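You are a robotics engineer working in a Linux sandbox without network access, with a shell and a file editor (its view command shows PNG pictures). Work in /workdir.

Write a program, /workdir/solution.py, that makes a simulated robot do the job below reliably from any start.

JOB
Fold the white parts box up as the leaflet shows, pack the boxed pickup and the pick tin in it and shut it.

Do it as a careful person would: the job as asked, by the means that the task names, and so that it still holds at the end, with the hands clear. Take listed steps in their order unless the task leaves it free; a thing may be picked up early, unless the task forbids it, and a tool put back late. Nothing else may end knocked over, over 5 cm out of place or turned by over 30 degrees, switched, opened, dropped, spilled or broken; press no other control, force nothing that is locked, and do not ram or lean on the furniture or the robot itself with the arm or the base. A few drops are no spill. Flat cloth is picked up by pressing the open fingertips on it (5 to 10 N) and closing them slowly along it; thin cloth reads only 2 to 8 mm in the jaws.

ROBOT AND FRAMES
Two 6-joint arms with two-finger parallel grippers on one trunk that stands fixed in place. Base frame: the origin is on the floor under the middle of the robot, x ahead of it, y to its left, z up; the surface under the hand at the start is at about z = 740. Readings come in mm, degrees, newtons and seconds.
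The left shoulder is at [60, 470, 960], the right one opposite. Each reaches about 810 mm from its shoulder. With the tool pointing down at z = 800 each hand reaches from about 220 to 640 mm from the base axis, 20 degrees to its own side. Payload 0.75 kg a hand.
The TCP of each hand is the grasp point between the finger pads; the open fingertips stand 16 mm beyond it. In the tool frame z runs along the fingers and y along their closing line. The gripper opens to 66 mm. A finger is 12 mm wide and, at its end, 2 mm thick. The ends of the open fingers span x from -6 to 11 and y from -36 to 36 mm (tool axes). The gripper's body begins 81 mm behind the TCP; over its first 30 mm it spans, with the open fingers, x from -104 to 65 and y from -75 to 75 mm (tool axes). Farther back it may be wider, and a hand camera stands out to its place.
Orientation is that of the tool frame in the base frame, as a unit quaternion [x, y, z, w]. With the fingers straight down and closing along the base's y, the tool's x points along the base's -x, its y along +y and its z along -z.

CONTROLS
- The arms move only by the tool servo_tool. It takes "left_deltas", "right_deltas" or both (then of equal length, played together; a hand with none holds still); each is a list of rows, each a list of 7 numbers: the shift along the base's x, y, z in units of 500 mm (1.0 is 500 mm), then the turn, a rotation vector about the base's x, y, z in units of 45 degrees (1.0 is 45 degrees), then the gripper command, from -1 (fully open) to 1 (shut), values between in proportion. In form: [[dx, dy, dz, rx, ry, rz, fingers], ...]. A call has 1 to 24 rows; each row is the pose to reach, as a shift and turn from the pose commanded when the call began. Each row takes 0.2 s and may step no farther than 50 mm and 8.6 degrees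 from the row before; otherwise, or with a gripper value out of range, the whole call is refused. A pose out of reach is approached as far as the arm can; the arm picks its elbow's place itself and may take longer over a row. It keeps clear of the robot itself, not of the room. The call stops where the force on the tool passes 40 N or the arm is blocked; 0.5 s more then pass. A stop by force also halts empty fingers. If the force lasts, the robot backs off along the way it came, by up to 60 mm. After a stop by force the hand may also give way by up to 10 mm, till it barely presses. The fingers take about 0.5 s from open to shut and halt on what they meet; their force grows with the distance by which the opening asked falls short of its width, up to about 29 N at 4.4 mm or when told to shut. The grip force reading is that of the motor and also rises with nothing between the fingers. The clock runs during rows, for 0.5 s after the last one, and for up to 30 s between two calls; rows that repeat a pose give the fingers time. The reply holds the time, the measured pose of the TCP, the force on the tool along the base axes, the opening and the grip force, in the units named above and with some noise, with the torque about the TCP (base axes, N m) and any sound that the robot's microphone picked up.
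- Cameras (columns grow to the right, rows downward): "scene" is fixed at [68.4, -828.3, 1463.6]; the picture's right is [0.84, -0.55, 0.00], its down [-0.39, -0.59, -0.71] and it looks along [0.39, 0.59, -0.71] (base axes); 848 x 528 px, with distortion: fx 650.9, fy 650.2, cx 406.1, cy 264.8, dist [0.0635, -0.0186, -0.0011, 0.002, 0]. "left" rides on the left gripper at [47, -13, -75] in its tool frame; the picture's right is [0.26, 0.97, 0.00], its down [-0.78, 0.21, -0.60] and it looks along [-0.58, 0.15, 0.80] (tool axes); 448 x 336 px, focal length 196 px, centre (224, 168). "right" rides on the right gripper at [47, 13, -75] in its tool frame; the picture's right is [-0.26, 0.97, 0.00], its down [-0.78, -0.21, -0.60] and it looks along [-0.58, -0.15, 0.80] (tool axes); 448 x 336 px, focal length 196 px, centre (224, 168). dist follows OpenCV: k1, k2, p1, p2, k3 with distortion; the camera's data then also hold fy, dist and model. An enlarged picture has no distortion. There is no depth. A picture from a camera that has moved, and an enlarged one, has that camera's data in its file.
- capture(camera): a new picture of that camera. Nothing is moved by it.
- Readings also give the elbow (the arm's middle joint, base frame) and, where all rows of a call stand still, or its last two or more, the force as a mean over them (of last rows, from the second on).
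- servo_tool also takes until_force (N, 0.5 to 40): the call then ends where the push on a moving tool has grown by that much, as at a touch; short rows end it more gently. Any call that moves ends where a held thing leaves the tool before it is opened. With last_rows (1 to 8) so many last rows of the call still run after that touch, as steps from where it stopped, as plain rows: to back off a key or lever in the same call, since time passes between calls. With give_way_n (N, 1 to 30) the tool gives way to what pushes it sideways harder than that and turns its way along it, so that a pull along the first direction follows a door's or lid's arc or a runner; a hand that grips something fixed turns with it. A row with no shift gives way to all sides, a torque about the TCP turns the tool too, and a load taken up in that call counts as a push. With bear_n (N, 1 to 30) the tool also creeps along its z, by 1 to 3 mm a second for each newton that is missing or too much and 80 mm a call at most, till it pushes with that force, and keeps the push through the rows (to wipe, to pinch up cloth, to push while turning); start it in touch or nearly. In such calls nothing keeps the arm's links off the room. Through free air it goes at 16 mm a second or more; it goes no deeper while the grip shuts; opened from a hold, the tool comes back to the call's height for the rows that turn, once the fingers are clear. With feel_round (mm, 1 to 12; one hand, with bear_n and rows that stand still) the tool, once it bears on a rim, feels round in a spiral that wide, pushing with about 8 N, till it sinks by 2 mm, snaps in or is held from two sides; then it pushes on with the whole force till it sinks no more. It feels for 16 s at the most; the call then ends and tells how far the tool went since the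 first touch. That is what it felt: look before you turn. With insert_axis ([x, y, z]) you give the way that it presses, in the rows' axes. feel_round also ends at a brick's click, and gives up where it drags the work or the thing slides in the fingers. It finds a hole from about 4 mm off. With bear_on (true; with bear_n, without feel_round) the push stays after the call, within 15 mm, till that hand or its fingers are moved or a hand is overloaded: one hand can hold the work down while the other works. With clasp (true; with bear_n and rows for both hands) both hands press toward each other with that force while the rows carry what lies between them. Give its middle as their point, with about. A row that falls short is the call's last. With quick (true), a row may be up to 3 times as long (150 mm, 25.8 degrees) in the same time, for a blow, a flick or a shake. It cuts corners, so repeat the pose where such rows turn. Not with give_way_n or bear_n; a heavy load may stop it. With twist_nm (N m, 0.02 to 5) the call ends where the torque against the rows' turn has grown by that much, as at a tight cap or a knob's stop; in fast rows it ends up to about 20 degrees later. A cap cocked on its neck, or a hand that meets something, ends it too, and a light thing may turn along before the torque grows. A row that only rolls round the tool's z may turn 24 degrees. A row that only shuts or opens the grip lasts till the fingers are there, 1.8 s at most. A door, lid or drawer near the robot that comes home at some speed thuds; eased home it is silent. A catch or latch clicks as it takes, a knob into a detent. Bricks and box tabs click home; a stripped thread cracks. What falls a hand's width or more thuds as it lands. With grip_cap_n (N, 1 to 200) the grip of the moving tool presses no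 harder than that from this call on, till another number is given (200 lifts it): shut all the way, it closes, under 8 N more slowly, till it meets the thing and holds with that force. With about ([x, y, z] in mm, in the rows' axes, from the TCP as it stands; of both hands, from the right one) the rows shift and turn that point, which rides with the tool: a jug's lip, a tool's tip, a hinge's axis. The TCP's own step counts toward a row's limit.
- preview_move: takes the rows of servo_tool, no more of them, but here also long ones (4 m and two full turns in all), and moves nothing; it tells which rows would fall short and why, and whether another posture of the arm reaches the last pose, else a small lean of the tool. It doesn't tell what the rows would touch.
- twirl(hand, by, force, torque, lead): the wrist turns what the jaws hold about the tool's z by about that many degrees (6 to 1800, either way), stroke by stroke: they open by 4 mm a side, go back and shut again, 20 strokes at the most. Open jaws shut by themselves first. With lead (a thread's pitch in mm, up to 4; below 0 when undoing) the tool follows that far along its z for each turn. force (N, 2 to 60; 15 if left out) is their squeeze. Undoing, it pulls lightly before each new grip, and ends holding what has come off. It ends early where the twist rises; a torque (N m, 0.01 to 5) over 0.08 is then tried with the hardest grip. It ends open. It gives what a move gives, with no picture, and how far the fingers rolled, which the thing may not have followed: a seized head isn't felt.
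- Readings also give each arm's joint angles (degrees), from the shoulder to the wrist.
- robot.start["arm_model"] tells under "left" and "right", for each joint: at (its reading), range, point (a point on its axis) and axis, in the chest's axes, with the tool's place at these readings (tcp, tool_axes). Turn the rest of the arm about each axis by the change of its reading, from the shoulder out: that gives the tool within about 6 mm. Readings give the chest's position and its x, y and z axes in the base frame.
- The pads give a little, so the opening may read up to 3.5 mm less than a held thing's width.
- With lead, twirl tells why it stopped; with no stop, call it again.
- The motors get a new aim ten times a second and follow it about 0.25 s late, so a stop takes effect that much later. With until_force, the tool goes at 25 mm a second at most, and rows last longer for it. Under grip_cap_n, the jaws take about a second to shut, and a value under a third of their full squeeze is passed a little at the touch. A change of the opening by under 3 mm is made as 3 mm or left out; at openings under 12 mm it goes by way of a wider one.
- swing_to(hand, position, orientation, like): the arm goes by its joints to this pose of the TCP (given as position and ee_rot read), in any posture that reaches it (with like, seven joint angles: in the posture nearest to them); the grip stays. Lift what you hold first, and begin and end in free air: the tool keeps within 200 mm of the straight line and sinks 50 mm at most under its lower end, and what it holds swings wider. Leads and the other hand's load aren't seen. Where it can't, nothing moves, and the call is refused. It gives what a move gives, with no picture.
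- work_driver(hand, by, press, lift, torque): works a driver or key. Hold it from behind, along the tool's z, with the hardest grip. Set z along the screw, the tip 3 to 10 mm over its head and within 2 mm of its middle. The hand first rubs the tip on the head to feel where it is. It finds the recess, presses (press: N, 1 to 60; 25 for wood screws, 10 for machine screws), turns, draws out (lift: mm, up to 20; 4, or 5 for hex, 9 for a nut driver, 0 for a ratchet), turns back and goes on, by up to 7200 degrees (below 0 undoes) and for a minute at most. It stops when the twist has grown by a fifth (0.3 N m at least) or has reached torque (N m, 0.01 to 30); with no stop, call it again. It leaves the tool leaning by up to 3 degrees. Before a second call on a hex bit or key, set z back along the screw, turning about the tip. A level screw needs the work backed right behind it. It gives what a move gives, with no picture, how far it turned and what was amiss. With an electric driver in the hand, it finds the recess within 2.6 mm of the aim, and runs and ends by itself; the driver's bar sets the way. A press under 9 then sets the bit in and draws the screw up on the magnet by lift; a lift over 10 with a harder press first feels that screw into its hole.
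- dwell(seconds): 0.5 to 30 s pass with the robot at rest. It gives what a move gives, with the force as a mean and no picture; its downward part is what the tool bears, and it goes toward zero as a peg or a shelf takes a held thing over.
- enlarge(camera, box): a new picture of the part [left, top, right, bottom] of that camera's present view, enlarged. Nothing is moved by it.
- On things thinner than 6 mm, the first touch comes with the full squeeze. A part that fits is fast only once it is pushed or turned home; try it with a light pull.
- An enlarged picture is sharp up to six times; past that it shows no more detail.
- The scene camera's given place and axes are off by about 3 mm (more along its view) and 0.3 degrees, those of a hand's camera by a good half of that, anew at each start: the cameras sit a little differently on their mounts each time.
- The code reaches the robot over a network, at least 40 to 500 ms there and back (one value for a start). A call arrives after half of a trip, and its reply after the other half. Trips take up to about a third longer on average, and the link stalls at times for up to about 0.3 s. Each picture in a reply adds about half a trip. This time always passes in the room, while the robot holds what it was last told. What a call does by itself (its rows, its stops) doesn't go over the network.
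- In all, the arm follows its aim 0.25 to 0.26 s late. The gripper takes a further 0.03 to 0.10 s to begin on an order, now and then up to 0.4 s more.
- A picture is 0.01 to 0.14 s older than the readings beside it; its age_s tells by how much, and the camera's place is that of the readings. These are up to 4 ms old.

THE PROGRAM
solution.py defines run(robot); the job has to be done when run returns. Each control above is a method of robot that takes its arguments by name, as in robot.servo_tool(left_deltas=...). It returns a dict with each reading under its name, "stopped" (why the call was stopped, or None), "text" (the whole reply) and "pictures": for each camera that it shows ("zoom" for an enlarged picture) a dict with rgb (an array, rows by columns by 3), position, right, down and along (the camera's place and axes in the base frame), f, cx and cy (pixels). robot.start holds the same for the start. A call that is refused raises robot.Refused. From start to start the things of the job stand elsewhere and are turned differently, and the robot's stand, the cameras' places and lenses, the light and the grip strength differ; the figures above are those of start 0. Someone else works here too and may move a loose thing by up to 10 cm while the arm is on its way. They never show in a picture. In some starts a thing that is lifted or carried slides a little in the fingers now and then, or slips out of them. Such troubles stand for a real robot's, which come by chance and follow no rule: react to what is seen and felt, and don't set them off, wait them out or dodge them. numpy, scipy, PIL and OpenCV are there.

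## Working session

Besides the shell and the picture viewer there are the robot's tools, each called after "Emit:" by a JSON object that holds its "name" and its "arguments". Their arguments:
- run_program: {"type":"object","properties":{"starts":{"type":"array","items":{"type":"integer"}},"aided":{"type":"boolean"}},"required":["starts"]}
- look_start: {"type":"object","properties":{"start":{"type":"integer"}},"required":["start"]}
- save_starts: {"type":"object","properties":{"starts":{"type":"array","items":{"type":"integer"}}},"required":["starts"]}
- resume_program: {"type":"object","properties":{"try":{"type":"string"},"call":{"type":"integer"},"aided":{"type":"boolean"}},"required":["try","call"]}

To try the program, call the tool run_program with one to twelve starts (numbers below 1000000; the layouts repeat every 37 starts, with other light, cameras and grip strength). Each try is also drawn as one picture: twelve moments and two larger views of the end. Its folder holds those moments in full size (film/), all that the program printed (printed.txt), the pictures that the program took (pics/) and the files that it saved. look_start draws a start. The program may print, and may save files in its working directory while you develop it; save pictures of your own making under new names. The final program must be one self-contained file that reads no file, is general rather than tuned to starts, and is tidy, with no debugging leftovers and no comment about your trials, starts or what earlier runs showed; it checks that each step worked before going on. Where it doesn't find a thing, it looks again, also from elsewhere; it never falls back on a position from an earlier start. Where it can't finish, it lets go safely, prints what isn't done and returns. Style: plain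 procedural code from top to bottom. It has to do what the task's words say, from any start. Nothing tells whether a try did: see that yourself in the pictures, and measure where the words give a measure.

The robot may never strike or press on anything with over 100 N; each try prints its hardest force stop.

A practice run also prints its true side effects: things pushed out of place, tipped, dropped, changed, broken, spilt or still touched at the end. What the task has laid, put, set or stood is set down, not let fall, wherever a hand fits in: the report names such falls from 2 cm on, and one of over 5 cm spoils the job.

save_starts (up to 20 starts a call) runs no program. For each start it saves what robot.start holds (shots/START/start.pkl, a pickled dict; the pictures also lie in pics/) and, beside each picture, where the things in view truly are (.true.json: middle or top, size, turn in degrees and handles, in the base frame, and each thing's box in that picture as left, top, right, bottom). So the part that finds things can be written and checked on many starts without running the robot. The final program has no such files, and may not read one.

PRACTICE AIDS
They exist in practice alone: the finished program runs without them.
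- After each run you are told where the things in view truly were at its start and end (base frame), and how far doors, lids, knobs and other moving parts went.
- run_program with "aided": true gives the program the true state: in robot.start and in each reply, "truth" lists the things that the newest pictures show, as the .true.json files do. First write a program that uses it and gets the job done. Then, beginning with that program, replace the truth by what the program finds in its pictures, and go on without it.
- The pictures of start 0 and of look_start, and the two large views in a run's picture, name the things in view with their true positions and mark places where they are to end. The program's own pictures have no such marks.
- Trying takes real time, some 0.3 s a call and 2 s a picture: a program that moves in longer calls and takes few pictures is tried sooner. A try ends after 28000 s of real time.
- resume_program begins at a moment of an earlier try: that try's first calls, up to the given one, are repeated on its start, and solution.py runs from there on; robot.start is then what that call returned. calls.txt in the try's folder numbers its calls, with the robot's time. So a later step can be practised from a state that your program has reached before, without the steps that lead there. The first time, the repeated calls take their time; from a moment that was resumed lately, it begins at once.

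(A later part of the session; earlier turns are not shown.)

```bash
cd /workdir; ls; wc -l src/*.py
```

```text
bak
dev
pics
runs
shots
solution.py
src
start0
   164 src/a_base.py
   301 src/b_see.py
   183 src/c_room.py
   190 src/d_move.py
   105 src/dev.py
   297 src/e_plan.py
   340 src/f_fold.py
   216 src/g_pack.py
   129 src/h_lid.py
   143 src/i_run.py
     4 src/t_exp.py
  2072 total
```

```bash
cd /workdir; cat src/h_lid.py; cat src/i_run.py
```

```text
# ---------------------------------------------------------------- shutting the lid

def hold_front_wall(hand):
    """Both tips of the open fingers press on the top of the front wall, leaning away from the lid's path."""
    point = np.array([0, 77.5, 54.5])
    options = [(abs(lean - 48) / 2, turn(-lean, 0, 0) @ turn(0, 0, yaw) @ DOWN) for lean in (42, 48, 54) for yaw in (90, -90)]
    R = choose(hand, options, lambda R: [(point, R, tip_of(), FULL)], frames_with(back=90, lid=56))
    touch_down(hand, point, R, lowest_tip(R), FULL, 11)
    follow(hand, [(point, R, lowest_tip(R), FULL, -14 * UP - 2.5 * FRONTWARD)])


def raise_lid(hand):
    """Take the flap by its faces and swing the lid up, pulled straight so that the back wall's crease gives."""
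    now = np.array([angle('back'), angle('lid'), angle('flap')])
    goal = np.array([min(74, 137 - now[2]), 10, now[2] - 12])

    def pose(option, part, gap, pull=0., away=0.):
        back, lid, flap = now + part * (goal - now)
        frames = frames_with(back=back, lid=lid, flap=flap)
        axes, shift = frames['flap']
        R = leaning(-FRONTWARD, option[0], 90 - back - lid - flap, option[1])
        return axes @ [0, -303 - away, 0] + shift, R, tip_of(), gap, -pull * frames['lid'][0][:, 1]

    option = choose(hand, SIDEWAYS, lambda option: [pose(option, part, 30)[:4] for part in (0, .25, .5, .75, 1)])
    fly(hand, *pose(option, 0, 36, 0, 40)[:4], check=True)
    follow(hand, [pose(option, 0, 36), pose(option, 0, 0)], grip_cap_n=14)
    if play({hand: through(hand, [pose(option, part, 0, 2) for part in np.r_[1:8, 6:2:-1] / 7], 10)}):
        play({hand: through(hand, [pose(option, 3 / 7, 44)], 10)})
    point, R = tool_in_box(hand, tip_of())
    play({hand: line(hand, above(hand, point - 70 * R[:, 2], R, tip_of(), 0), R, tip_of(), 44, pace=14)})
    measure(hand, back=(-2, 32, 56), lid=(-8, 0, max(28, now[1])), flap=(20, now[2] - 3, now[2] + 8))


def push_lid_over(hand):
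    """One fingertip pushes the lid over from behind, and the other comes to back the rear wall."""
    def pose(option, back, lid, along, force=0., off=0.):
        axes, shift = frames_with(back=back, lid=lid)['lid']
        point = axes @ [0, -134 - along, -HALF_CARD] + shift - off * FRONTWARD
        across, up = point[1] + 83.1, point[2] - 30
        if back < 90:
            lean, gap = 52, np.interp(back, [45, 75], [0, FULL])
        else:
            lean, gap = min(55, np.degrees(np.arctan2(up, across))), min(FULL, np.hypot(up, across))
        return point, leaning(-FRONTWARD, option[0], lean, option[1]), tip_of(gap, option[0]), gap, force * axes[:, 2]

    now = angle('back'), angle('lid')
    stages = [(35, 18, 134, .5), (50, 22, 115, .7), (64, 25, 90, 1), (78, 28, 62, 1.3), (90, 32, 46, 2), (90, 44, 42, 2)]
    stages = [stage for stage in stages if sum(stage[:2]) > sum(now) + 10] + [(90, max(56, now[1]), 42, 2)]
    along = min(138, stages[0][2] + 10)
    stages = [(*now, along, 0, 45), (*now, along, 0, 10)] + stages
    option = choose(hand, SIDEWAYS, lambda option: [pose(option, *stage)[:4] for stage in stages[::2] + stages[-1:]],
                    frames_with(back=90, lid=90))
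    fly(hand, *pose(option, *stages[0])[:4], height=150)
    follow(hand, [pose(option, *stage) for stage in stages[1:]])
    point, _, tip = pose(option, *stages[-1])[:3]
    reached = tool_in_box(hand, tip)[0]
    if np.linalg.norm(reached - point) > 15:
        raise Failed('the lid does not go over')
    expect([FOLD['back'], FOLD['lid']], [90.5, 92 - np.degrees(np.arctan2(reached[2] - 53.9, reached[1] + 81.6))], 1.5)


def tuck_flap(hand):
    """One fingertip bends the flap under and the other bears on the lid; they bring it down and press it home."""
    def tuck(option, lid, flap, along, force=0., off=0.):
        frames = frames_with(back=90, lid=lid, flap=flap)
        axes, shift = frames['flap']
        point = axes @ [0, -287 - along, -HALF_CARD - off] + shift
        corner = axes @ [0, -287, 0] + shift - point
        across, top = unit([0, -1, 1]), -frames['lid'][0][:, 2]
        gap = max(corner @ across + 3, (corner @ top + 2.5) / (across @ top)) if flap > 100 else 34
        return point, leaning(FRONTWARD, option[0], 45, option[1]), tip_of(gap, -option[0]), gap, force * axes[:, 2]

    def press(option, lid, lean, gap, force=0.):
        axes, shift = frames_with(back=90, lid=lid)['lid']
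        point = axes @ [0, -270, -HALF_CARD] + shift
        return point, leaning(FRONTWARD, option[0], lean, option[1]), tip_of(gap, option[0]), gap, force * axes[:, 2]

    option = choose(hand, SIDEWAYS, lambda option: [tuck(option, 54, 108, 28)[:4], tuck(option, 82, 106, 15)[:4],
                                                    press(option, 90, 10, FULL)[:4]])
    lift_off(hand)
    point, R = tuck(option, 54, angle('flap'), 28, 0, 25)[:2]
    way = [(115, 78, tool_in_box(hand, tip_of())[1]), (150, 95, R), (140, point[2] + 10, R)]
    glide(hand, through(hand, [(np.array([0., v, z]), axes, tip_of(), 0, NO_PUSH) for v, z, axes in way], 14))
    if not look([close_up(), photo(hand)], 3) or angle('back') + angle('lid') < 133:
        raise Failed('the lid does not go over')
    lid, fold = angle('back') + angle('lid') - 89, angle('flap')
    follow(hand, [tuck(option, lid, fold, 28, 0, 25)] + [tuck(option, lid, flap, 28, 2) for flap in np.linspace(fold, 108, 4)[1:]])
    follow(hand, [tuck(option, down, 106, along, 2) for down, along in ((62, 27), (70, 25), (76, 21), (82, 15)) if down > lid])
    follow(hand, [press(option, *stage) for stage in ((81, 25, 28), (81, 10, 32), (82, 10, FULL), (86, 10, FULL, 2), (90, 10, FULL, 4))])


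def contents_show():
    """Whether the colours of the packed things show from over the box."""
    origin, axes = box_pose()
    picture = view_from('left', np.array([-30., 100, 210])) or view_from('left', np.array([-60., 140, 210]))
    if not picture:
        raise Failed('the left hand cannot look at the lid')
    park('left')
    region = np.zeros(picture['grey'].shape, np.uint8)
    corners = origin + np.array([(-100, -100, 20), (100, -100, 20), (100, 110, 20), (-100, 110, 20)]) @ axes.T
    cv2.fillConvexPoly(region, np.int32(project(picture, corners)), 1)
    log('  contents', [int((coloured(picture, ITEMS[item][0], .1) & region).sum()) for item in ITEMS]); keep('contents', picture['rgb'])  # DEV
    return any((coloured(picture, ITEMS[item][0], .1) & region).sum() > 150 for item in ITEMS)


def lid_is_slack():
    """Whether the back wall still lies, or its crease is less broken than the lid's, which would then take all the fold."""
    return angle('back') < max(12, min(angle('lid') - 5, 22))


def shut():
    if angle('back') + angle('lid') < 12:
        bring_to(LID_WORK)
    elif not contents_show():
        return
    hold_front_wall('left')
    for _ in range(3):
        if lid_is_slack():
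            raise_lid('right')
    if lid_is_slack():
        raise Failed('the lid does not come up')
    checkpoint('raised')  # DEV
    push_lid_over('right')
    tuck_flap('left')
    expect([FOLD['back'], FOLD['lid'], FOLD['flap']], [88, 93, 87], 1.5)
    let_go()
    if contents_show():
        raise Failed('the lid does not stay shut')

# ---------------------------------------------------------------- the job

SIDE_WORK, FRONT_WORK, PACKING, LID_WORK = -95., -35., 10., -55.    # the floor's y at which each part is in reach


def survey():
    """With the arms aside, find the blank and the things to pack, and map the bench."""
    find_blank(0)
    picture = photo('scene')
    for item in ITEMS:
        see_item(picture, item)
    map_room(picture)


def get_ready():
    survey()
    for hand in HANDS:
        calibrate(hand)
    survey()


def raise_sides():
    if min(angle('far side'), angle('near side')) < 60:
        clear_way()
    for side in ('far', 'near'):
        fold_up('right', side + ' side', 62, 147, SIDE_WORK)
    for side, overfold in (('far', 155.5), ('near', 157.)):
        for _ in range(4):
            if angle(side + ' side') < 87.8:
                bring_to(SIDE_WORK)
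                hold_down('left', [(0, 160), (0, 110)])
                overfold = press_side('right', side, overfold) + np.clip(90 - angle(side + ' side'), 0, 5)
        if angle(side + ' side') < 85:
            raise Failed(f'the {side} side does not stay upright')
    let_go()


def turn_ears_in():
    for end, hand, holder, y in (('back', 'right', 'left', SIDE_WORK), ('front', 'left', 'right', FRONT_WORK)):
        for side in ('near', 'far') if end == 'back' else ('far', 'near'):
            ear = f'{side} {end} ear'
            for _ in range(5):
                if angle(ear) < 86:
                    bring_to(y, ear)
                    hold_down(holder, [(0, v * np.sign(SHOULDER[holder][1])) for v in (60, 110)])
                    fold_ear(hand, side, end)
            if angle(ear) < 86:
                raise Failed(f'the {ear} does not stay in')
        let_go()


def close_front():
    if angle('front') < 10:
        NOW['clicks'] = 0
        curl_inner_wall()
    bring_to(FRONT_WORK)
    hold_down('right', [(0, -50), (0, -110)])
    checkpoint('curled')  # DEV
    for attempt in itertools.count():
        curl = angle('top') + angle('inner')
        if curl >= 75 or curl >= 42 and angle('front') >= 28:
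            break
        if attempt == 5:
            raise Failed('the front wall does not stay bent')
        if angle('front') < 28:
            raise_front('left')
        else:
            break_wall_top('left')
        hold_down('right', [(0, -50), (0, -110)])
    checkpoint('broken')  # DEV
    if angle('front') < 80 and not roll_front('left'):
        expect(FOLD['top'], 55, 4)
        raise Failed('the inner wall does not go down')
    square = [FOLD[crease] for crease in ('front', 'far side', 'near side', 'far front ear', 'near front ear')]
    expect(square + [FOLD['top'], FOLD['inner']], [89.5] * 5 + [80, 99], [.7] * 5 + [4, 4])
    if not lock_front('left'):
        expect(FOLD['top'], 55, 4)
        raise Failed('the tabs do not click home')
    expect(square + [FOLD['top'], FOLD['inner']], 89.7, .3)
    let_go()


def raise_wings_and_flap():
    for wing in ('far wing', 'near wing'):
        fold_up('right', wing, 90, 168, FRONT_WORK)
    fold_up('right', 'flap', 50, 100, FRONT_WORK)


def let_go():
    """Take the pressure off, back each hand out the way its fingers point, and park it."""
    for hand in ('right', 'left'):
        point, R = tool_in_box(hand, tip_of())
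        if hand == 'left' and any(holding(item) for item in ITEMS):
            play({hand: line(hand, np.r_[point[:2], 6], R, tip_of(), 0, pace=5)}, until_force=8)
            settle(hand)
            point = tool_in_box(hand, tip_of())[0]
        if point[2] < 150:
            if ARMS[hand]['torque'].any():
                lift_off(hand)
            point, R = tool_in_box(hand, tip_of())
            gap = min(FULL, max(ARMS[hand]['gap'], opening(hand) + 8 * (opening(hand) > 2)))
            plan = line(hand, point, R, tip_of(), gap, least=2)
            play({hand: line(hand, above(hand, point - 45 * R[:, 2] + 15 * UP, R, tip_of(), 0), R, tip_of(), gap, pace=15, after=plan)})
        park(hand)


STEPS = (get_ready, raise_sides, turn_ears_in, close_front, raise_wings_and_flap, pack, shut)
SPRUNG = {      # creases that may stand anywhere in these ranges when a step is broken off
    close_front: {'front': (-2, 92), 'inner': (-10, 66)},
    shut: {'back': (-2, 92), 'lid': (-8, 96), 'flap': (20, 95)}}


def work(step):
    """Do a step, with a fresh look before each new attempt; False if it cannot be done."""
    for attempt in range(4):
        try:
            log('STEP', step.__name__, attempt)  # DEV
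            if attempt:
                let_go()
                find_blank(8, SPRUNG.get(step))
            step()
            checkpoint(step.__name__)  # DEV
            return True
        except Exception as trouble:
            print(f'{step.__name__}: {trouble}')
            log('FAILED', trouble, '' if isinstance(trouble, Failed) else __import__('traceback').format_exc())  # DEV
            DEV['fails'] = DEV.get('fails', 0) + 1  # DEV
            if DEV.get('strict') or DEV['fails'] > DEV.get('most', 99): return False  # DEV
    return False


def run(robot):
    start_up(robot)
    for hand in HANDS:
        choose_parking(hand)
    for number, step in enumerate(STEPS):
        if not work(step):
            print('Not done:', ', '.join(step.__name__.replace('_', ' ') for step in STEPS[number:]))
            with contextlib.suppress(Failed):
                let_go()
            return
    print('The box is folded, packed and shut.')
```

```bash
cd /workdir; cat src/a_base.py src/d_move.py
```

```text
import contextlib
import itertools

import cv2
import numpy as np
from scipy.optimize import least_squares
from scipy.spatial.transform import Rotation

HANDS = ('left', 'right')
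UP = np.array([0., 0., 1.])
BENCH = 740.
NOW = {}    # the robot, its last readings and what is known about the room


class Failed(Exception):
    """A step did not work and cannot be made good."""


def unit(v):
    v = np.asarray(v, float)
    return v / np.linalg.norm(v)


def turn(*degrees):
    """Rotation matrix of a rotation vector in degrees."""
    return cv2.Rodrigues(np.radians(np.array(degrees, float).ravel()))[0]


def turn_of(R):
    """Rotation vector of a rotation matrix, in degrees."""
    return Rotation.from_matrix(R).as_rotvec(degrees=True)


def sin(degrees):
    return np.sin(np.radians(degrees))


def cos(degrees):
    return np.cos(np.radians(degrees))


# ---------------------------------------------------------------- the arms' geometry

SHOULDER = {'left': np.array([60., 470, 960]), 'right': np.array([60., -470, 960])}
JOINT_LOW = np.array([-175., -104, 2, -175, -105, -175])
JOINT_HIGH = np.array([175., 70, 178, 175, 126, 175])
FLANGE = np.array([[0., 0, 1], [0, 1, 0], [-1, 0, 0]])
UPPER_ARM, FOREARM, HAND_LENGTH = np.array([60., 0, 300]), 300., 199.8


def forward(hand, q):
    """TCP position and axes at joint angles q, then each joint's axis and a point on it."""
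    waist = turn(0, 0, q[0])
    fore = waist @ turn(0, q[1] + q[2] - 90, 0)
    rolled = fore @ turn(q[3], 0, 0)
    palm = rolled @ turn(0, q[4], 0)
    shoulder = SHOULDER[hand]
    elbow = shoulder + waist @ turn(0, q[1], 0) @ UPPER_ARM
    wrist = elbow + FOREARM * fore[:, 0]
    axes = np.array([UP, waist[:, 1], waist[:, 1], fore[:, 0], rolled[:, 1], palm[:, 0]])
    points = np.array([shoulder, shoulder, elbow, wrist, wrist, wrist])
    return wrist + HAND_LENGTH * palm[:, 0], palm @ turn(q[5], 0, 0) @ FLANGE, axes, points


def inverse(hand, p, R):
    """Joint angles for a TCP pose, elbow up and wrist bent down; None if it is too far."""
    w = p - HAND_LENGTH * R[:, 2] - SHOULDER[hand]
    d, a = np.linalg.norm(w), np.linalg.norm(UPPER_ARM)
    if d >= a + FOREARM:
        return None
    rise = np.arcsin(w[2] / d)
    upper = rise + np.arccos((a * a + d * d - FOREARM ** 2) / (2 * a * d)) + np.arctan2(UPPER_ARM[0], UPPER_ARM[2])
    lower = rise - np.arccos((FOREARM ** 2 + d * d - a * a) / (2 * FOREARM * d))
    q = np.degrees([np.arctan2(w[1], w[0]), np.pi / 2 - upper, upper - lower])
    M = (turn(0, 0, q[0]) @ turn(0, q[1] + q[2] - 90, 0)).T @ R @ FLANGE.T
    wrist = [np.arctan2(M[1, 0], -M[2, 0]), np.arccos(np.clip(M[0, 0], -1, 1)), np.arctan2(M[0, 1], M[0, 2])]
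    return np.r_[q, np.degrees(wrist)]


def read_pose(reply, hand):
    return np.array(reply[hand + '_position'], float), Rotation.from_quat(reply[hand + '_ee_rot']).as_matrix()


# ---------------------------------------------------------------- the blank's geometry
# Box frame: origin on the bench under the floor's middle, u across the blank, v toward the
# front wall, z up. Panel: parent, point on the crease, its axis, outline, which edges are cut.

HALF_CARD = 1.5


def make_panels():
    panels = {'floor': (None, None, None, [(86.5, -81.6), (86.5, 81.6), (-86.5, 81.6), (-86.5, -81.6)], [])}
    for name, parent, v, half, cuts in (
            ('front', 'floor', 81.6, [(88, 81.6), (88, 132.5)], [0, 2]),
            ('top', 'front', 132.5, [(88, 132.5), (84, 139.5)], []),
            ('inner', 'top', 139.5, [(84, 139.5), (81, 189.3)], [0, 2]),
            ('back', 'floor', -81.6, [(87, -81.6), (87, -134)], [0, 2]),
            ('lid', 'back', -134, [(82.5, -134), (82.5, -287)], []),
            ('flap', 'lid', -287, [(77.7, -288.5), (66, -331.7)], [0, 1, 2])):
        panels[name] = (parent, (0, v), (np.sign(v), 0), half + [(-a, b) for a, b in half[::-1]], cuts)
    for side, s in (('far', 1), ('near', -1)):
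        wall = [(86.5, -79), (138.2, -79), (138.2, 79), (86.5, 79)]
        ear = [(136.3, 79), (136.3, 118.7), (126.7, 138.6), (90, 138.6), (90, 79)]
        wing = [(82.5, -139), (91, -142), (99, -148), (108, -157), (126.5, -188), (126.5, -265), (82.5, -281.5)]
        panels[side + ' side'] = ('floor', (s * 86.5, 0), (0, -s), [(s * u, v) for u, v in wall], [1])
        for end, e in (('front', 1), ('back', -1)):
            outline = [(s * u, e * v) for u, v in ear]
            panels[f'{side} {end} ear'] = (side + ' side', (0, e * 79), (e, 0), outline, [0, 1, 2, 3])
        panels[side + ' wing'] = ('lid', (s * 82.5, 0), (0, -s), [(s * u, v) for u, v in wing], range(6))
    return panels


PANELS = make_panels()
CREASES = list(PANELS)[1:]


def half_planes(outline):
    """Outward normals of a convex outline's sides, and their distances from the origin."""
    poly = np.array(outline, float)
    normal = (np.roll(poly, -1, 0) - poly)[:, ::-1] * [1, -1]
    normal *= (np.sign(((poly - poly.mean(0)) * normal).sum(1)) / np.linalg.norm(normal, axis=1))[:, None]
    return normal, (poly * normal).sum(1)


OUTLINES = {name: half_planes(panel[3]) for name, panel in PANELS.items()}


def make_edge_points():
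    """Points along the flat blank's cut edges and creases: panel, the panel beyond, place, tangent, outward normal."""
    lines = [(name, name, poly[c], poly[(c + 1) % len(poly)]) for name, (_, _, _, poly, cuts) in PANELS.items() for c in cuts]
    for s in (1, -1):
        lines += [('floor', 'floor', (s * 29.3, 73), (s * 66.3, 73)), ('inner', 'inner', (0, 189.3), (s * 30.3, 189.3)),
                  ('inner', 'inner', (s * 30.3, 192.3), (s * 64.3, 192.3)), ('inner', 'inner', (s * 64.3, 189.3), (s * 81, 189.3))]
    for name in CREASES:
        parent, point, axis, poly, _ = PANELS[name]
        ends = sorted(poly, key=lambda corner: abs(np.subtract(corner, point) @ axis[::-1]))[:2]
        lines += [(name, parent, *ends), (parent, name, *ends)]
    points = []
    for name, beyond, a, b in lines:
        a, b, inside = np.r_[a, 0.], np.r_[b, 0.], np.r_[np.mean(PANELS[name][3], 0), 0]
        length, along = np.linalg.norm(b - a), unit(b - a)
        out = np.cross(along, UP) * np.sign(np.cross(along, UP) @ (a - inside))
        for d in np.linspace(2.5, length - 2.5, max(2, int(length / 4))):
            points.append((name, beyond, a + d * along + .8 * out * (name != beyond), along, out))
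    return [np.array(column) for column in zip(*points)]


EDGE_PANEL, EDGE_BEYOND, EDGE_PLACE, EDGE_ALONG, EDGE_OUT = make_edge_points()
EDGES_OF = {name: np.nonzero(EDGE_PANEL == name)[0] for name in PANELS}
EDGES_TO = {name: np.nonzero(EDGE_BEYOND == name)[0] for name in PANELS}
EDGE_CUT = EDGE_PANEL == EDGE_BEYOND


def panel_frames(angles):
    """For each panel, the rotation and shift that take its flat places to the box frame."""
    frames = {'floor': (np.eye(3), HALF_CARD * UP)}
    for name, angle in zip(CREASES, angles):
        parent, point, axis, _, _ = PANELS[name]
        R, point = turn(axis[0] * angle, axis[1] * angle, 0), np.r_[point, 0]
        above, shift = frames[parent]
        frames[name] = (above @ R, shift + above @ (point - R @ point))
    return frames


# ---------------------------------------------------------------- moving the soft arms
# Each joint is a spring with dry friction. A plan is a list of true joint angles, joint torques
# to bear on the work and openings; the command leads the plan by what spring and friction take.

STIFFNESS = np.radians([64, 240, 227, 20, 37, 10])     # N m a degree
DOWN = turn(0, 180, 0)
FULL = 66.
NO_PUSH = np.zeros(3)
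ARMS = {}


def joints(hand):
    """True joint angles by the last readings."""
    return inverse(hand, *read_pose(NOW['reply'], hand)) + MEAN[ERRORS[hand][:6]]


def opening(hand):
    return NOW['reply'][hand + '_gripper_width']


def tip_of(gap=0, finger=0):
    """Tool coordinates of the inner edge of one fingertip (+1 or -1), or of the middle (0)."""
    return np.array([2.5, finger * gap / 2, 16])


def tool_in_box(hand, tip):
    """Where a point of the tool is, and the tool's axes, in the box frame."""
    (p, R), (origin, axes) = forward(hand, joints(hand))[:2], box_pose()
    return (p + R @ tip - origin) @ axes, axes.T @ R


def sag_and_friction(hand, q, torque):
    """Degrees that the joints hang back under the arm's weight, and that their friction takes."""
    points = forward(hand, q)[3]
    elbow, wrist = (points[2:4] - SHOULDER[hand]) @ [cos(q[0]), sin(q[0]), 0]
    weight = np.array([0, .016 * wrist, .012 * (wrist - elbow), 0, 0, 0])
    load = np.abs(weight - torque) * [0, 1, 1, 0, 0, 0]
    return weight * .12, np.array([.09, .12, .1, .1, .2, .2]) + .1 * load


def adopt(hand):
    """Go on from where the arm is."""
    ARMS[hand].update(q=joints(hand), torque=np.zeros(6), way=np.zeros(6))


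def settle(hand):
    """At the start and after a stop, the robot's own command is what keeps the arm where it is."""
    q = inverse(hand, *read_pose(NOW['reply'], hand))
    ARMS[hand]['command'] = forward(hand, q - sag_and_friction(hand, q, 0)[0] - ARMS[hand]['sag'])[:2]
    adopt(hand)


def solve(hand, point, R, tip):
    """Joint angles that put a point of the tool at a point of the box frame; None if there are none."""
    origin, axes = box_pose()
    q = inverse(hand, origin + axes @ (point - R @ tip), axes @ R)
    return q if q is not None and (q > JOINT_LOW).all() and (q < JOINT_HIGH).all() else None


def step_at(hand, point, R, tip, gap, push=NO_PUSH, twist=NO_PUSH):
    """One step of a plan; push (N) and twist (N m) are what the tool puts on the work there."""
    q = solve(hand, np.asarray(point, float), R, tip)
    if q is None:
        raise Failed(f'the {hand} hand cannot reach its work')
    p, tool, joint_axes, points = forward(hand, q)
    axes = box_pose()[1]
    torque = np.cross(joint_axes, p + tool @ tip - points) @ (axes @ push) / 1000 + joint_axes @ (axes @ twist)
    return q, torque, gap


def line(hand, point, R, tip, gap, push=NO_PUSH, pace=10., after=None, least=1):
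    """Plan a straight move of a point of the tool, at pace mm a row."""
    q, torque, _ = after[-1] if after else (ARMS[hand]['q'], ARMS[hand]['torque'], None)
    (p, R0), (origin, axes) = forward(hand, q)[:2], box_pose()
    start, R0 = (p + R0 @ tip - origin) @ axes, axes.T @ R0
    spin = turn_of(R @ R0.T)
    last = step_at(hand, point, R, tip, gap, np.asarray(push, float))
    count = int(np.ceil(max(1, least, np.linalg.norm(point - start) / pace, np.linalg.norm(spin) / 6,
                            np.abs((last[1] - torque) / STIFFNESS).max() / 1.5)))
    plan = list(after or [])
    for part in np.arange(1, count + 1) / count:
        q = step_at(hand, start + part * (point - start), turn(part * spin) @ R0, tip, gap)[0]
        plan.append((q, torque + part * (last[1] - torque), gap))
    return plan


def through(hand, poses, pace=7.):
    """Plan a move through poses (point, R, tip, gap, push), with the opening changing evenly on the way."""
    plan, before = [], ARMS[hand]['gap']
    for point, R, tip, gap, push in poses:
        done = len(plan)
        plan = line(hand, point, R, tip, gap, push, pace=pace, after=plan, least=abs(gap - before) / pace)
        gaps = np.linspace(before, gap, len(plan) - done + 1)[1:]
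        plan[done:], before = [(q, torque, gap) for (q, torque, _), gap in zip(plan[done:], gaps)], gap
    return plan


def arc(hand, goal, gap, after=None):
    """Plan a move by the joints through free air."""
    q = after[-1][0] if after else ARMS[hand]['q']
    count = int(np.ceil(max(1, np.abs((goal - q) / [4, 4, 5, 7, 7, 7]).max())))
    return list(after or []) + [(q + part * (goal - q), np.zeros(6), gap) for part in np.arange(1, count + 1) / count]


def rows_of(hand, plan):
    """Commanded poses for a plan, in small enough steps; the quicker fingers get theirs a row later."""
    arm, rows = ARMS[hand], []
    p0, R0 = arm['command']
    for q, torque, gap in plan:
        arm['way'] = np.clip(arm['way'] + (q - arm['q'] + (torque - arm['torque']) / STIFFNESS) / .15, -1, 1)
        sag, friction = sag_and_friction(hand, q, torque)
        lead = torque / STIFFNESS + friction * arm['way'] - sag - arm['sag']
        p, R = forward(hand, q - MEAN[ERRORS[hand][:6]] + lead)[:2]
        spin = turn_of(R @ R0.T)
        count = int(max(np.linalg.norm(p - p0) / 49, np.linalg.norm(spin) / 8.5)) + 1
        rows += [(p0 + part * (p - p0), turn(part * spin) @ R0, arm['gap']) for part in np.arange(1, count + 1) / count]
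        p0, R0 = p, R
        arm.update(q=q, torque=torque, gap=gap)
    return rows + [(p0, R0, arm['gap'])]


def send(**call):
    """One call to the arms; False if it is refused or stopped, or falls short."""
    try:
        NOW['reply'] = reply = NOW['robot'].servo_tool(**call)
    except NOW['robot'].Refused:
        log('   REFUSED')  # DEV
        return False
    note(reply)  # DEV
    NOW['clicks'] += reply['text'].count('click')
    return not reply['stopped'] and 'out of reach' not in reply['text']


def play(plans, **limits):
    """Play the hands' plans together; False if the robot stopped them."""
    rows = {hand: rows_of(hand, plan) for hand, plan in plans.items()}
    count = max(map(len, rows.values()))
    for first in range(0, count, 24):
        deltas = {}
        for hand, own in rows.items():
            p0, R0 = ARMS[hand]['command']
            part = (own + own[-1:] * count)[first:min(first + 24, count)]
            deltas[hand + '_deltas'] = [[*map(float, (p - p0) / 500), *map(float, turn_of(R @ R0.T) / 45),
                                         float(np.clip(1 - 2 * gap / FULL, -1, 1))] for p, R, gap in part]
            ARMS[hand]['command'] = part[-1][:2]
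        if not send(**deltas, **limits):
            for hand in rows:
                settle(hand)
            return False
    return True


def follow(hand, poses, pace=7., **limits):
    """Move through poses one call at a time, going on where a panel slips off a finger."""
    slipped = False
    for pose in poses:
        for _ in range(3):
            if play({hand: through(hand, [pose], pace)}, **limits):
                if slipped:
                    learn_sag(hand)
                slipped = False
                break
            if 'left the tool' not in str(NOW['reply']['stopped']):
                raise Failed(f'the {hand} hand was stopped')
            slipped = True
        rep('    .', hand, pose[2])  # DEV


def learn_sag(hand):
    """In free air, put the miss of the last move down to the arm's sag."""
    arm = ARMS[hand]
    miss = joints(hand) - arm['q']
    if np.abs(miss + arm['sag']).max() > 5:
        arm['sag'] = np.zeros(6)
        settle(hand)
    else:
        arm.update(sag=arm['sag'] + miss, q=arm['q'] + miss)


def start_up(robot):
    NOW.update(robot=robot, reply=robot.start, mount={}, clicks=0, leaflet=np.full(PLAN.shape[:2], 999.))
    MEAN[PLACE] = 400, -100, 0
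    for hand in HANDS:
        (p, R), (eye, axes) = read_pose(robot.start, hand), camera_axes(robot.start['pictures'][hand])
        NOW['mount'][hand] = ((eye - p) @ R, R.T @ axes)
        ARMS[hand] = dict(sag=np.zeros(6), gap=opening(hand))
        settle(hand)
    NOW['overview'] = prepare(robot.start['pictures']['scene'], 'scene')
```

```bash
cd /workdir; cat src/e_plan.py
```

```text
# ---------------------------------------------------------------- choosing poses

ROBOT_PLATE = (178., 850.)      # the robot's own base plate reaches to this x and this z
HAND_SHAPE = np.array(          # balls round the gripper, tool frame: x, y, z, radius
    [(0, y, z, 24) for y in (-54, -27, 0, 27, 54) for z in (-100, -125)]
    + [(0, 0, z, 38) for z in (-140, -170, -200)]
    + [(-85, 0, -110, 32), (-85, 0, -135, 32), (-50, 0, -130, 22), (50, 0, -80, 26)], float)
FRONTWARD = np.array([0., 1., 0.])
SIDEWAYS = [(abs(sideways) / 3, (finger, sideways)) for finger in (1, -1) for sideways in range(-30, 31, 10)]


def leaning(out, finger, lean=0., sideways=0.):
    """Tool axes that close along out, with one finger away from it and the hand leaning toward it."""
    upright = np.array([np.cross(finger * out, UP), -finger * out, -UP]).T
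    return turn(lean * np.cross(UP, out)) @ turn(sideways * out) @ upright


def hand_balls(hand, q, gap):
    """Middles (base frame) and radii of balls round the hand and forearm, then round the fingers."""
    p, R, _, points = forward(hand, q)
    fingers = [(0, side * (gap / 2 + .2 * back), 16 - back, 4 + .3 * back) for side in (1, -1) for back in (10, 35, 60)]
    shape = np.vstack([HAND_SHAPE, fingers])
    forearm = np.linspace(points[3], points[2], 7)[1:]
    return np.vstack([forearm, p + shape[:, :3] @ R.T]), np.r_[np.full(6, 34.), shape[:, 3]]


def arm_balls(hand, fingers_only):
    """Middles and radii of balls that fill a whole arm as it stands, or its fingers."""
    q = joints(hand)
    p, R, _, points = forward(hand, q)
    fingers = np.array([(0, side * (opening(hand) / 2 + .2 * back), 16 - back, 4 + .3 * back)
                        for side in (1, -1) for back in range(5, 65, 7)])
    balls = [(p + fingers[:, :3] @ R.T, fingers[:, 3])]
    if not fingers_only:
        bend = SHOULDER[hand] + turn(0, 0, q[0]) @ turn(0, q[1], 0) @ (UPPER_ARM * UP)
        balls += [hand_balls(hand, q, opening(hand)), (np.linspace(points[2], points[3], 13), np.full(13, 40)),
                  (np.linspace(SHOULDER[hand], bend, 13), np.full(13, 45)), (SHOULDER[hand] - [0 * UP, 90 * UP], [85, 95])]
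    return [np.concatenate(column) for column in zip(*balls)]


def card_distance(points, frames):
    """Distance of points of the box frame from the nearest panel."""
    nearest = np.full(len(points), np.inf)
    for name, (R, shift) in frames.items():
        own, poly = (points - shift) @ R, np.array(PANELS[name][3])
        beside = np.maximum(np.maximum(poly.min(0) - own[:, :2], own[:, :2] - poly.max(0)), 0)
        nearest = np.minimum(nearest, np.sqrt((beside ** 2).sum(1) + own[:, 2] ** 2))
    return nearest


def clearance(hand, q, gap, frames):
    """How far a hand keeps from the other, the robot's plate, the card and the leaflet, which leans back."""
    balls, radii = hand_balls(hand, q, gap)
    other = HANDS[hand == 'left']
    others, other_radii = hand_balls(other, ARMS[other]['q'], ARMS[other]['gap'])
    apart = (np.linalg.norm(balls[:, None] - others, axis=2) - radii[:, None] - other_radii).min() - 10
    as_read = hand_balls(hand, q - MEAN[ERRORS[hand][:6]], gap)[0]
    plate = np.linalg.norm(np.maximum(np.minimum(balls, as_read)[:, [0, 2]] - ROBOT_PLATE, 0), axis=1)
    body = in_box(balls[:-6])
    card = np.minimum(card_distance(body, frames), body[:, 2]) - radii[:-6]
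    leaflet = np.maximum(NOW['leaflet'][cells(balls)] + .25 * (balls[:, 2] - BENCH), balls[:, 2] - BENCH - 280)
    return min(apart, (plate - radii).min(), card.min() + 5, (leaflet - radii).min())


def ease(hand, q, gap, frames):
    """How far a pose keeps from the joints' limits and from all around it, roughly in mm."""
    if q is None:
        return -99.
    limits = min(2 * (67 - q[1]), q[2] - 28, q[4] - 10, 2 * (122 - q[4]), 110 - abs(q[3]), 172 - abs(q[5]))
    return limits if limits < 0 else min(limits, clearance(hand, q, gap, frames))


def easiest(hand, options, poses_of, frames=None):
    """Of (cost, option) pairs, the margin and option whose poses (point, R, tip, gap) are easiest for the arm."""
    frames, best = frames or panel_frames(MEAN[3:17]), (-np.inf, -99., None)
    for cost, option in sorted(options, key=lambda pair: pair[0]):
        if 25 - cost > best[0]:
            margin = min(25, *(ease(hand, solve(hand, *pose[:3]), pose[3], frames) for pose in poses_of(option)))
            score = margin - cost - 100 * (margin < 0)
            best = max(best, (score, margin, option), key=lambda entry: entry[0])
    return best[1:]


def choose(hand, options, poses_of, frames=None):
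    margin, option = easiest(hand, options, poses_of, frames)
    log(f'  choose {hand} margin {margin:.0f}', option if len(str(option)) < 30 else '')  # DEV
    if margin < 0:
        raise Failed(f'the {hand} hand has no room for its work')
    return option


def homeward(hand, point):
    return unit((in_box(SHOULDER[hand]) - point) * [1, 1, 0])


def postures(hand, point, yaws=range(-180, 180, 30)):
    """Tool axes, with a cost, that point down or lean back toward the hand's own shoulder."""
    axis = np.cross(UP, homeward(hand, point))
    return [(lean / 6 + abs(off) / 30 + abs(yaw) / 180, turn(lean * turn(0, 0, off) @ axis) @ turn(0, 0, yaw) @ DOWN)
            for lean in (0, 12, 24, 36, 48) for off in ((0, -35, 35) if lean else (0,)) for yaw in yaws]


# ---------------------------------------------------------------- getting about

def above(hand, point, R, tip, height):
    """The point at some height over another, drawn in toward the shoulder as far as the arm needs."""
    for back in range(0, 200, 10):
        top = np.r_[point[:2], max(point[2], height)] + back * homeward(hand, point)
        q = solve(hand, top, R, tip)
        if q is not None and q[2] > 24:
            return top
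    raise Failed(f'the {hand} hand cannot get over its work')


def rise(hand, height):
    """Plan a move straight up, if the fingertips are lower than a height."""
    point, R = tool_in_box(hand, tip_of())
    if ARMS[hand]['torque'].any():
        adopt(hand)
    if point[2] > height - 10:
        return []
    return line(hand, above(hand, point, R, tip_of(), height), R, tip_of(), ARMS[hand]['gap'], pace=25)


def flight(hand, goal, gap, height):
    """Plan the lowest clear way to the joint angles that goal gives for a height."""
    frames, ways = panel_frames(MEAN[3:17]), []
    for extra in (0, 40, 80, 130, 190):
        start = rise(hand, height + extra)
        plan = arc(hand, goal(height + extra), gap, start)
        ways.append((min(clearance(hand, q, gap, frames) for q, _, _ in plan[len(start):]), plan))
        if ways[-1][0] > 3:
            break
    if len(ways) > 1: log('  flight', hand, [round(w[0]) for w in ways])  # DEV
    return max(ways, key=lambda way: way[0])[1]


def glide(hand, plan, most=99.):
    """Move through free air, to end no farther than so many mm off."""
    if not play({hand: plan}):
        raise Failed(f'the {hand} hand was stopped on its way')
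    miss = np.linalg.norm(forward(hand, joints(hand))[0] - forward(hand, plan[-1][0])[0])
    if most < 99 and miss > 5: log(f'   glide miss {miss:.1f}')  # DEV
    if miss > most:
        raise Failed(f'the {hand} hand meets something on its way')
    learn_sag(hand)


def fly(hand, point, R, tip, gap, height=95., check=False):
    """Go to a pose in free air, over anything lower than a height; check has the hand look before it sinks."""
    glide(hand, flight(hand, lambda height: solve(hand, above(hand, point, R, tip, height), R, tip), gap, height))
    if check:
        watch(hand)
    top = above(hand, point, R, tip, min(height, point[2] + 50))
    plan = line(hand, top, R, tip, gap, pace=25) if tool_in_box(hand, tip)[0][2] > top[2] + 10 else []
    if np.linalg.norm(tool_in_box(hand, tip)[0] - point) > 5 or plan:
        glide(hand, line(hand, point, R, tip, gap, pace=20, after=plan), 11)


def choose_parking(hand):
    """Turn the resting arm as far outward as it takes to clear the scene camera's view of the bench."""
    eye, scored = camera_pose(NOW['overview'])[0], []
    for outward in range(0, 121, 20):
        spin = turn(0, 0, outward * np.sign(SHOULDER[hand][1]))
        q = inverse(hand, SHOULDER[hand] + spin @ [240, 0, -10], spin @ DOWN)
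        p, _, _, points = forward(hand, q)
        arm = np.vstack([np.linspace(a, b, 8) for a, b in zip(points[1:4], [points[2], points[3], p])])
        inside = ([300, 500] - np.abs(onto_bench(eye, arm)[:, :2] - [430, -30])).min(1)
        scored.append((inside.clip(0, 100).sum() + outward, outward, q))
    ARMS[hand]['parked'] = min(scored)[2]


def park(*hands, height=110.):
    for hand in hands:
        if np.abs(ARMS[hand]['q'] - ARMS[hand]['parked']).max() > 6:
            glide(hand, flight(hand, lambda _: ARMS[hand]['parked'], FULL, height))


def lowest_tip(R):
    """The corner of the closed fingertips that meets a level face first."""
    return tip_of() - np.clip(R[2] * [40, 14, 0], [-6, -2, 0], [6, 2, 0])


def touch_down(hand, point, R, tip, gap, force, approach=16 * UP):
    """Set a point of the tool on the work from above and press on it."""
    fly(hand, point + approach, R, tip, gap, check=True)
    glide(hand, line(hand, point + 6 * UP, R, tip, gap, pace=4))
    plan = line(hand, point, R, tip, gap, pace=3)
    if not play({hand: line(hand, point, R, tip, gap, push=-force * UP, after=plan)}):
        raise Failed(f'the {hand} hand was stopped as it pressed')


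def holds(hand, spots):
    """Ways to press on some spots of the blank, given best first, with the hand leaning to its own side."""
    origin, axes = box_pose()
    return [(4 * rank + abs(lean - 24) / 6 + abs(yaw) / 180,
             (np.r_[spot, 2 * HALF_CARD], turn(0, 0, yaw) @ turn(0, way * lean, 0) @ DOWN))
            for rank, spot in enumerate(spots) if (origin + axes[:, :2] @ spot)[0] > NOW['edge'] + 20
            for yaw in range(-180, 180, 20) for lean in (12, 24, 36, 45) for way in (1, -1)
            if way * sin(yaw + MEAN[2]) * SHOULDER[hand][1] > 250]


def hold_down(hand, spots):
    """Hold the blank on the bench with both fingertips of the open hand."""
    if not ARMS[hand]['torque'].any():
        park(HANDS[hand == 'left'])
        point, R = choose(hand, holds(hand, spots), lambda option: [(*option, tip_of(), FULL)])
        touch_down(hand, point, R, lowest_tip(R), FULL, 14)


def lift_off(*hands):
    """Take the pressure off first, so that nothing is dragged, then rise."""
    plans = {}
    for hand in hands:
        point, R = tool_in_box(hand, tip_of())
        plans[hand] = line(hand, point + 2 * UP, R, tip_of(), ARMS[hand]['gap'])
        plans[hand] = line(hand, point + 12 * UP, R, tip_of(), ARMS[hand]['gap'], after=plans[hand])
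    play(plans)


# ---------------------------------------------------------------- looking

def close_up():
    origin, axes = box_pose()
    return photo('scene', origin + axes @ [0, -70, 0], 230)


def watch(hand):
    """Make sure, from where the hand is, that the blank is where it was."""
    before = MEAN[PLACE].copy()
    if not (look([photo(hand)], 2) or look([close_up()], 6)) or np.abs(MEAN[PLACE] - before).max() > 14:
        raise Failed('the box is not where it was')


def view_from(hand, point, yaw=0., lean=0.):
    """A picture from the hand, held about so with its fingertips at a point; None if it cannot get there."""
    options = [(cost + abs(turn_of(R @ DOWN.T)[2] - yaw) / 10 + abs(np.degrees(np.arccos(-R[2, 2])) - lean) / 2, R)
               for cost, R in postures(hand, point)]
    margin, R = easiest(hand, options, lambda R: [(point, R, tip_of(), FULL)])
    if margin > 0:
        fly(hand, point, R, tip_of(), FULL)
        return photo(hand)


def views(*spots):
    """Pictures of the bench: the scene camera's, then the hands' from high over some spots (hand, x, y)."""
    park(*HANDS)
    yield photo('scene')
    for hand, x, y in spots:
        picture = view_from(hand, in_box([x, y, BENCH + 230]))
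        if picture:
            yield picture
        park(hand)


def find_blank(moved=8., unsure=None):
    """Look for the blank where it should be, then all over the bench."""
    if moved and look([close_up()], moved, unsure):
        return
    for picture in views(('right', 380, -200), ('left', 380, 50), ('right', 380, -350)):
        if locate(picture, sure_panels(unsure or {})) and look([picture], 1, unsure):
            look([close_up()], 3)
            return
    raise Failed('the box is nowhere to be seen')


def arms_hide(creases):
    """Whether the arms stand between the scene camera and some panels."""
    corners = [corners for name, corners in zip(PANELS, panel_corners()) if name in creases]
    return sample(behind_robot(NOW['overview']), project(NOW['overview'], np.vstack(corners))[None]).mean() > .2


def measure(hand, **unsure):
    """See where some creases have come to rest; each is given as (least, likeliest, most)."""
    for crease, (_, likeliest, _) in unsure.items():
        MEAN[FOLD[crease]] = likeliest
    unsure = {crease: (least, most) for crease, (least, _, most) in unsure.items()}
    near = photo(hand)
    if arms_hide(unsure):
        park(hand)
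    if not look([close_up(), near], 6, unsure):
        let_go()
        find_blank(0, unsure)


def calibrate(hand):
    """Find the arm's joint and camera errors from views of the flat blank."""
    side, seen = (1 if hand == 'left' else -1), 0
    for height, v, lean, yaw in ((170, 90, 12, 0), (70, 70, 0, 60), (70, 70, 12, -60), (70, 50, 36, 0), (70, 90, 24, 30)):
        spots = [np.array([u, side * (v + more), height]) for more in (0, 70, 140) for u in (-30., 40.)]
        picture = next(filter(None, (view_from(hand, spot, side * yaw, lean) for spot in spots)), None)
        seen += bool(picture) and look([picture])
    park(hand)
    if seen < 3:
        raise Failed(f'the {hand} hand cannot see the blank')
```

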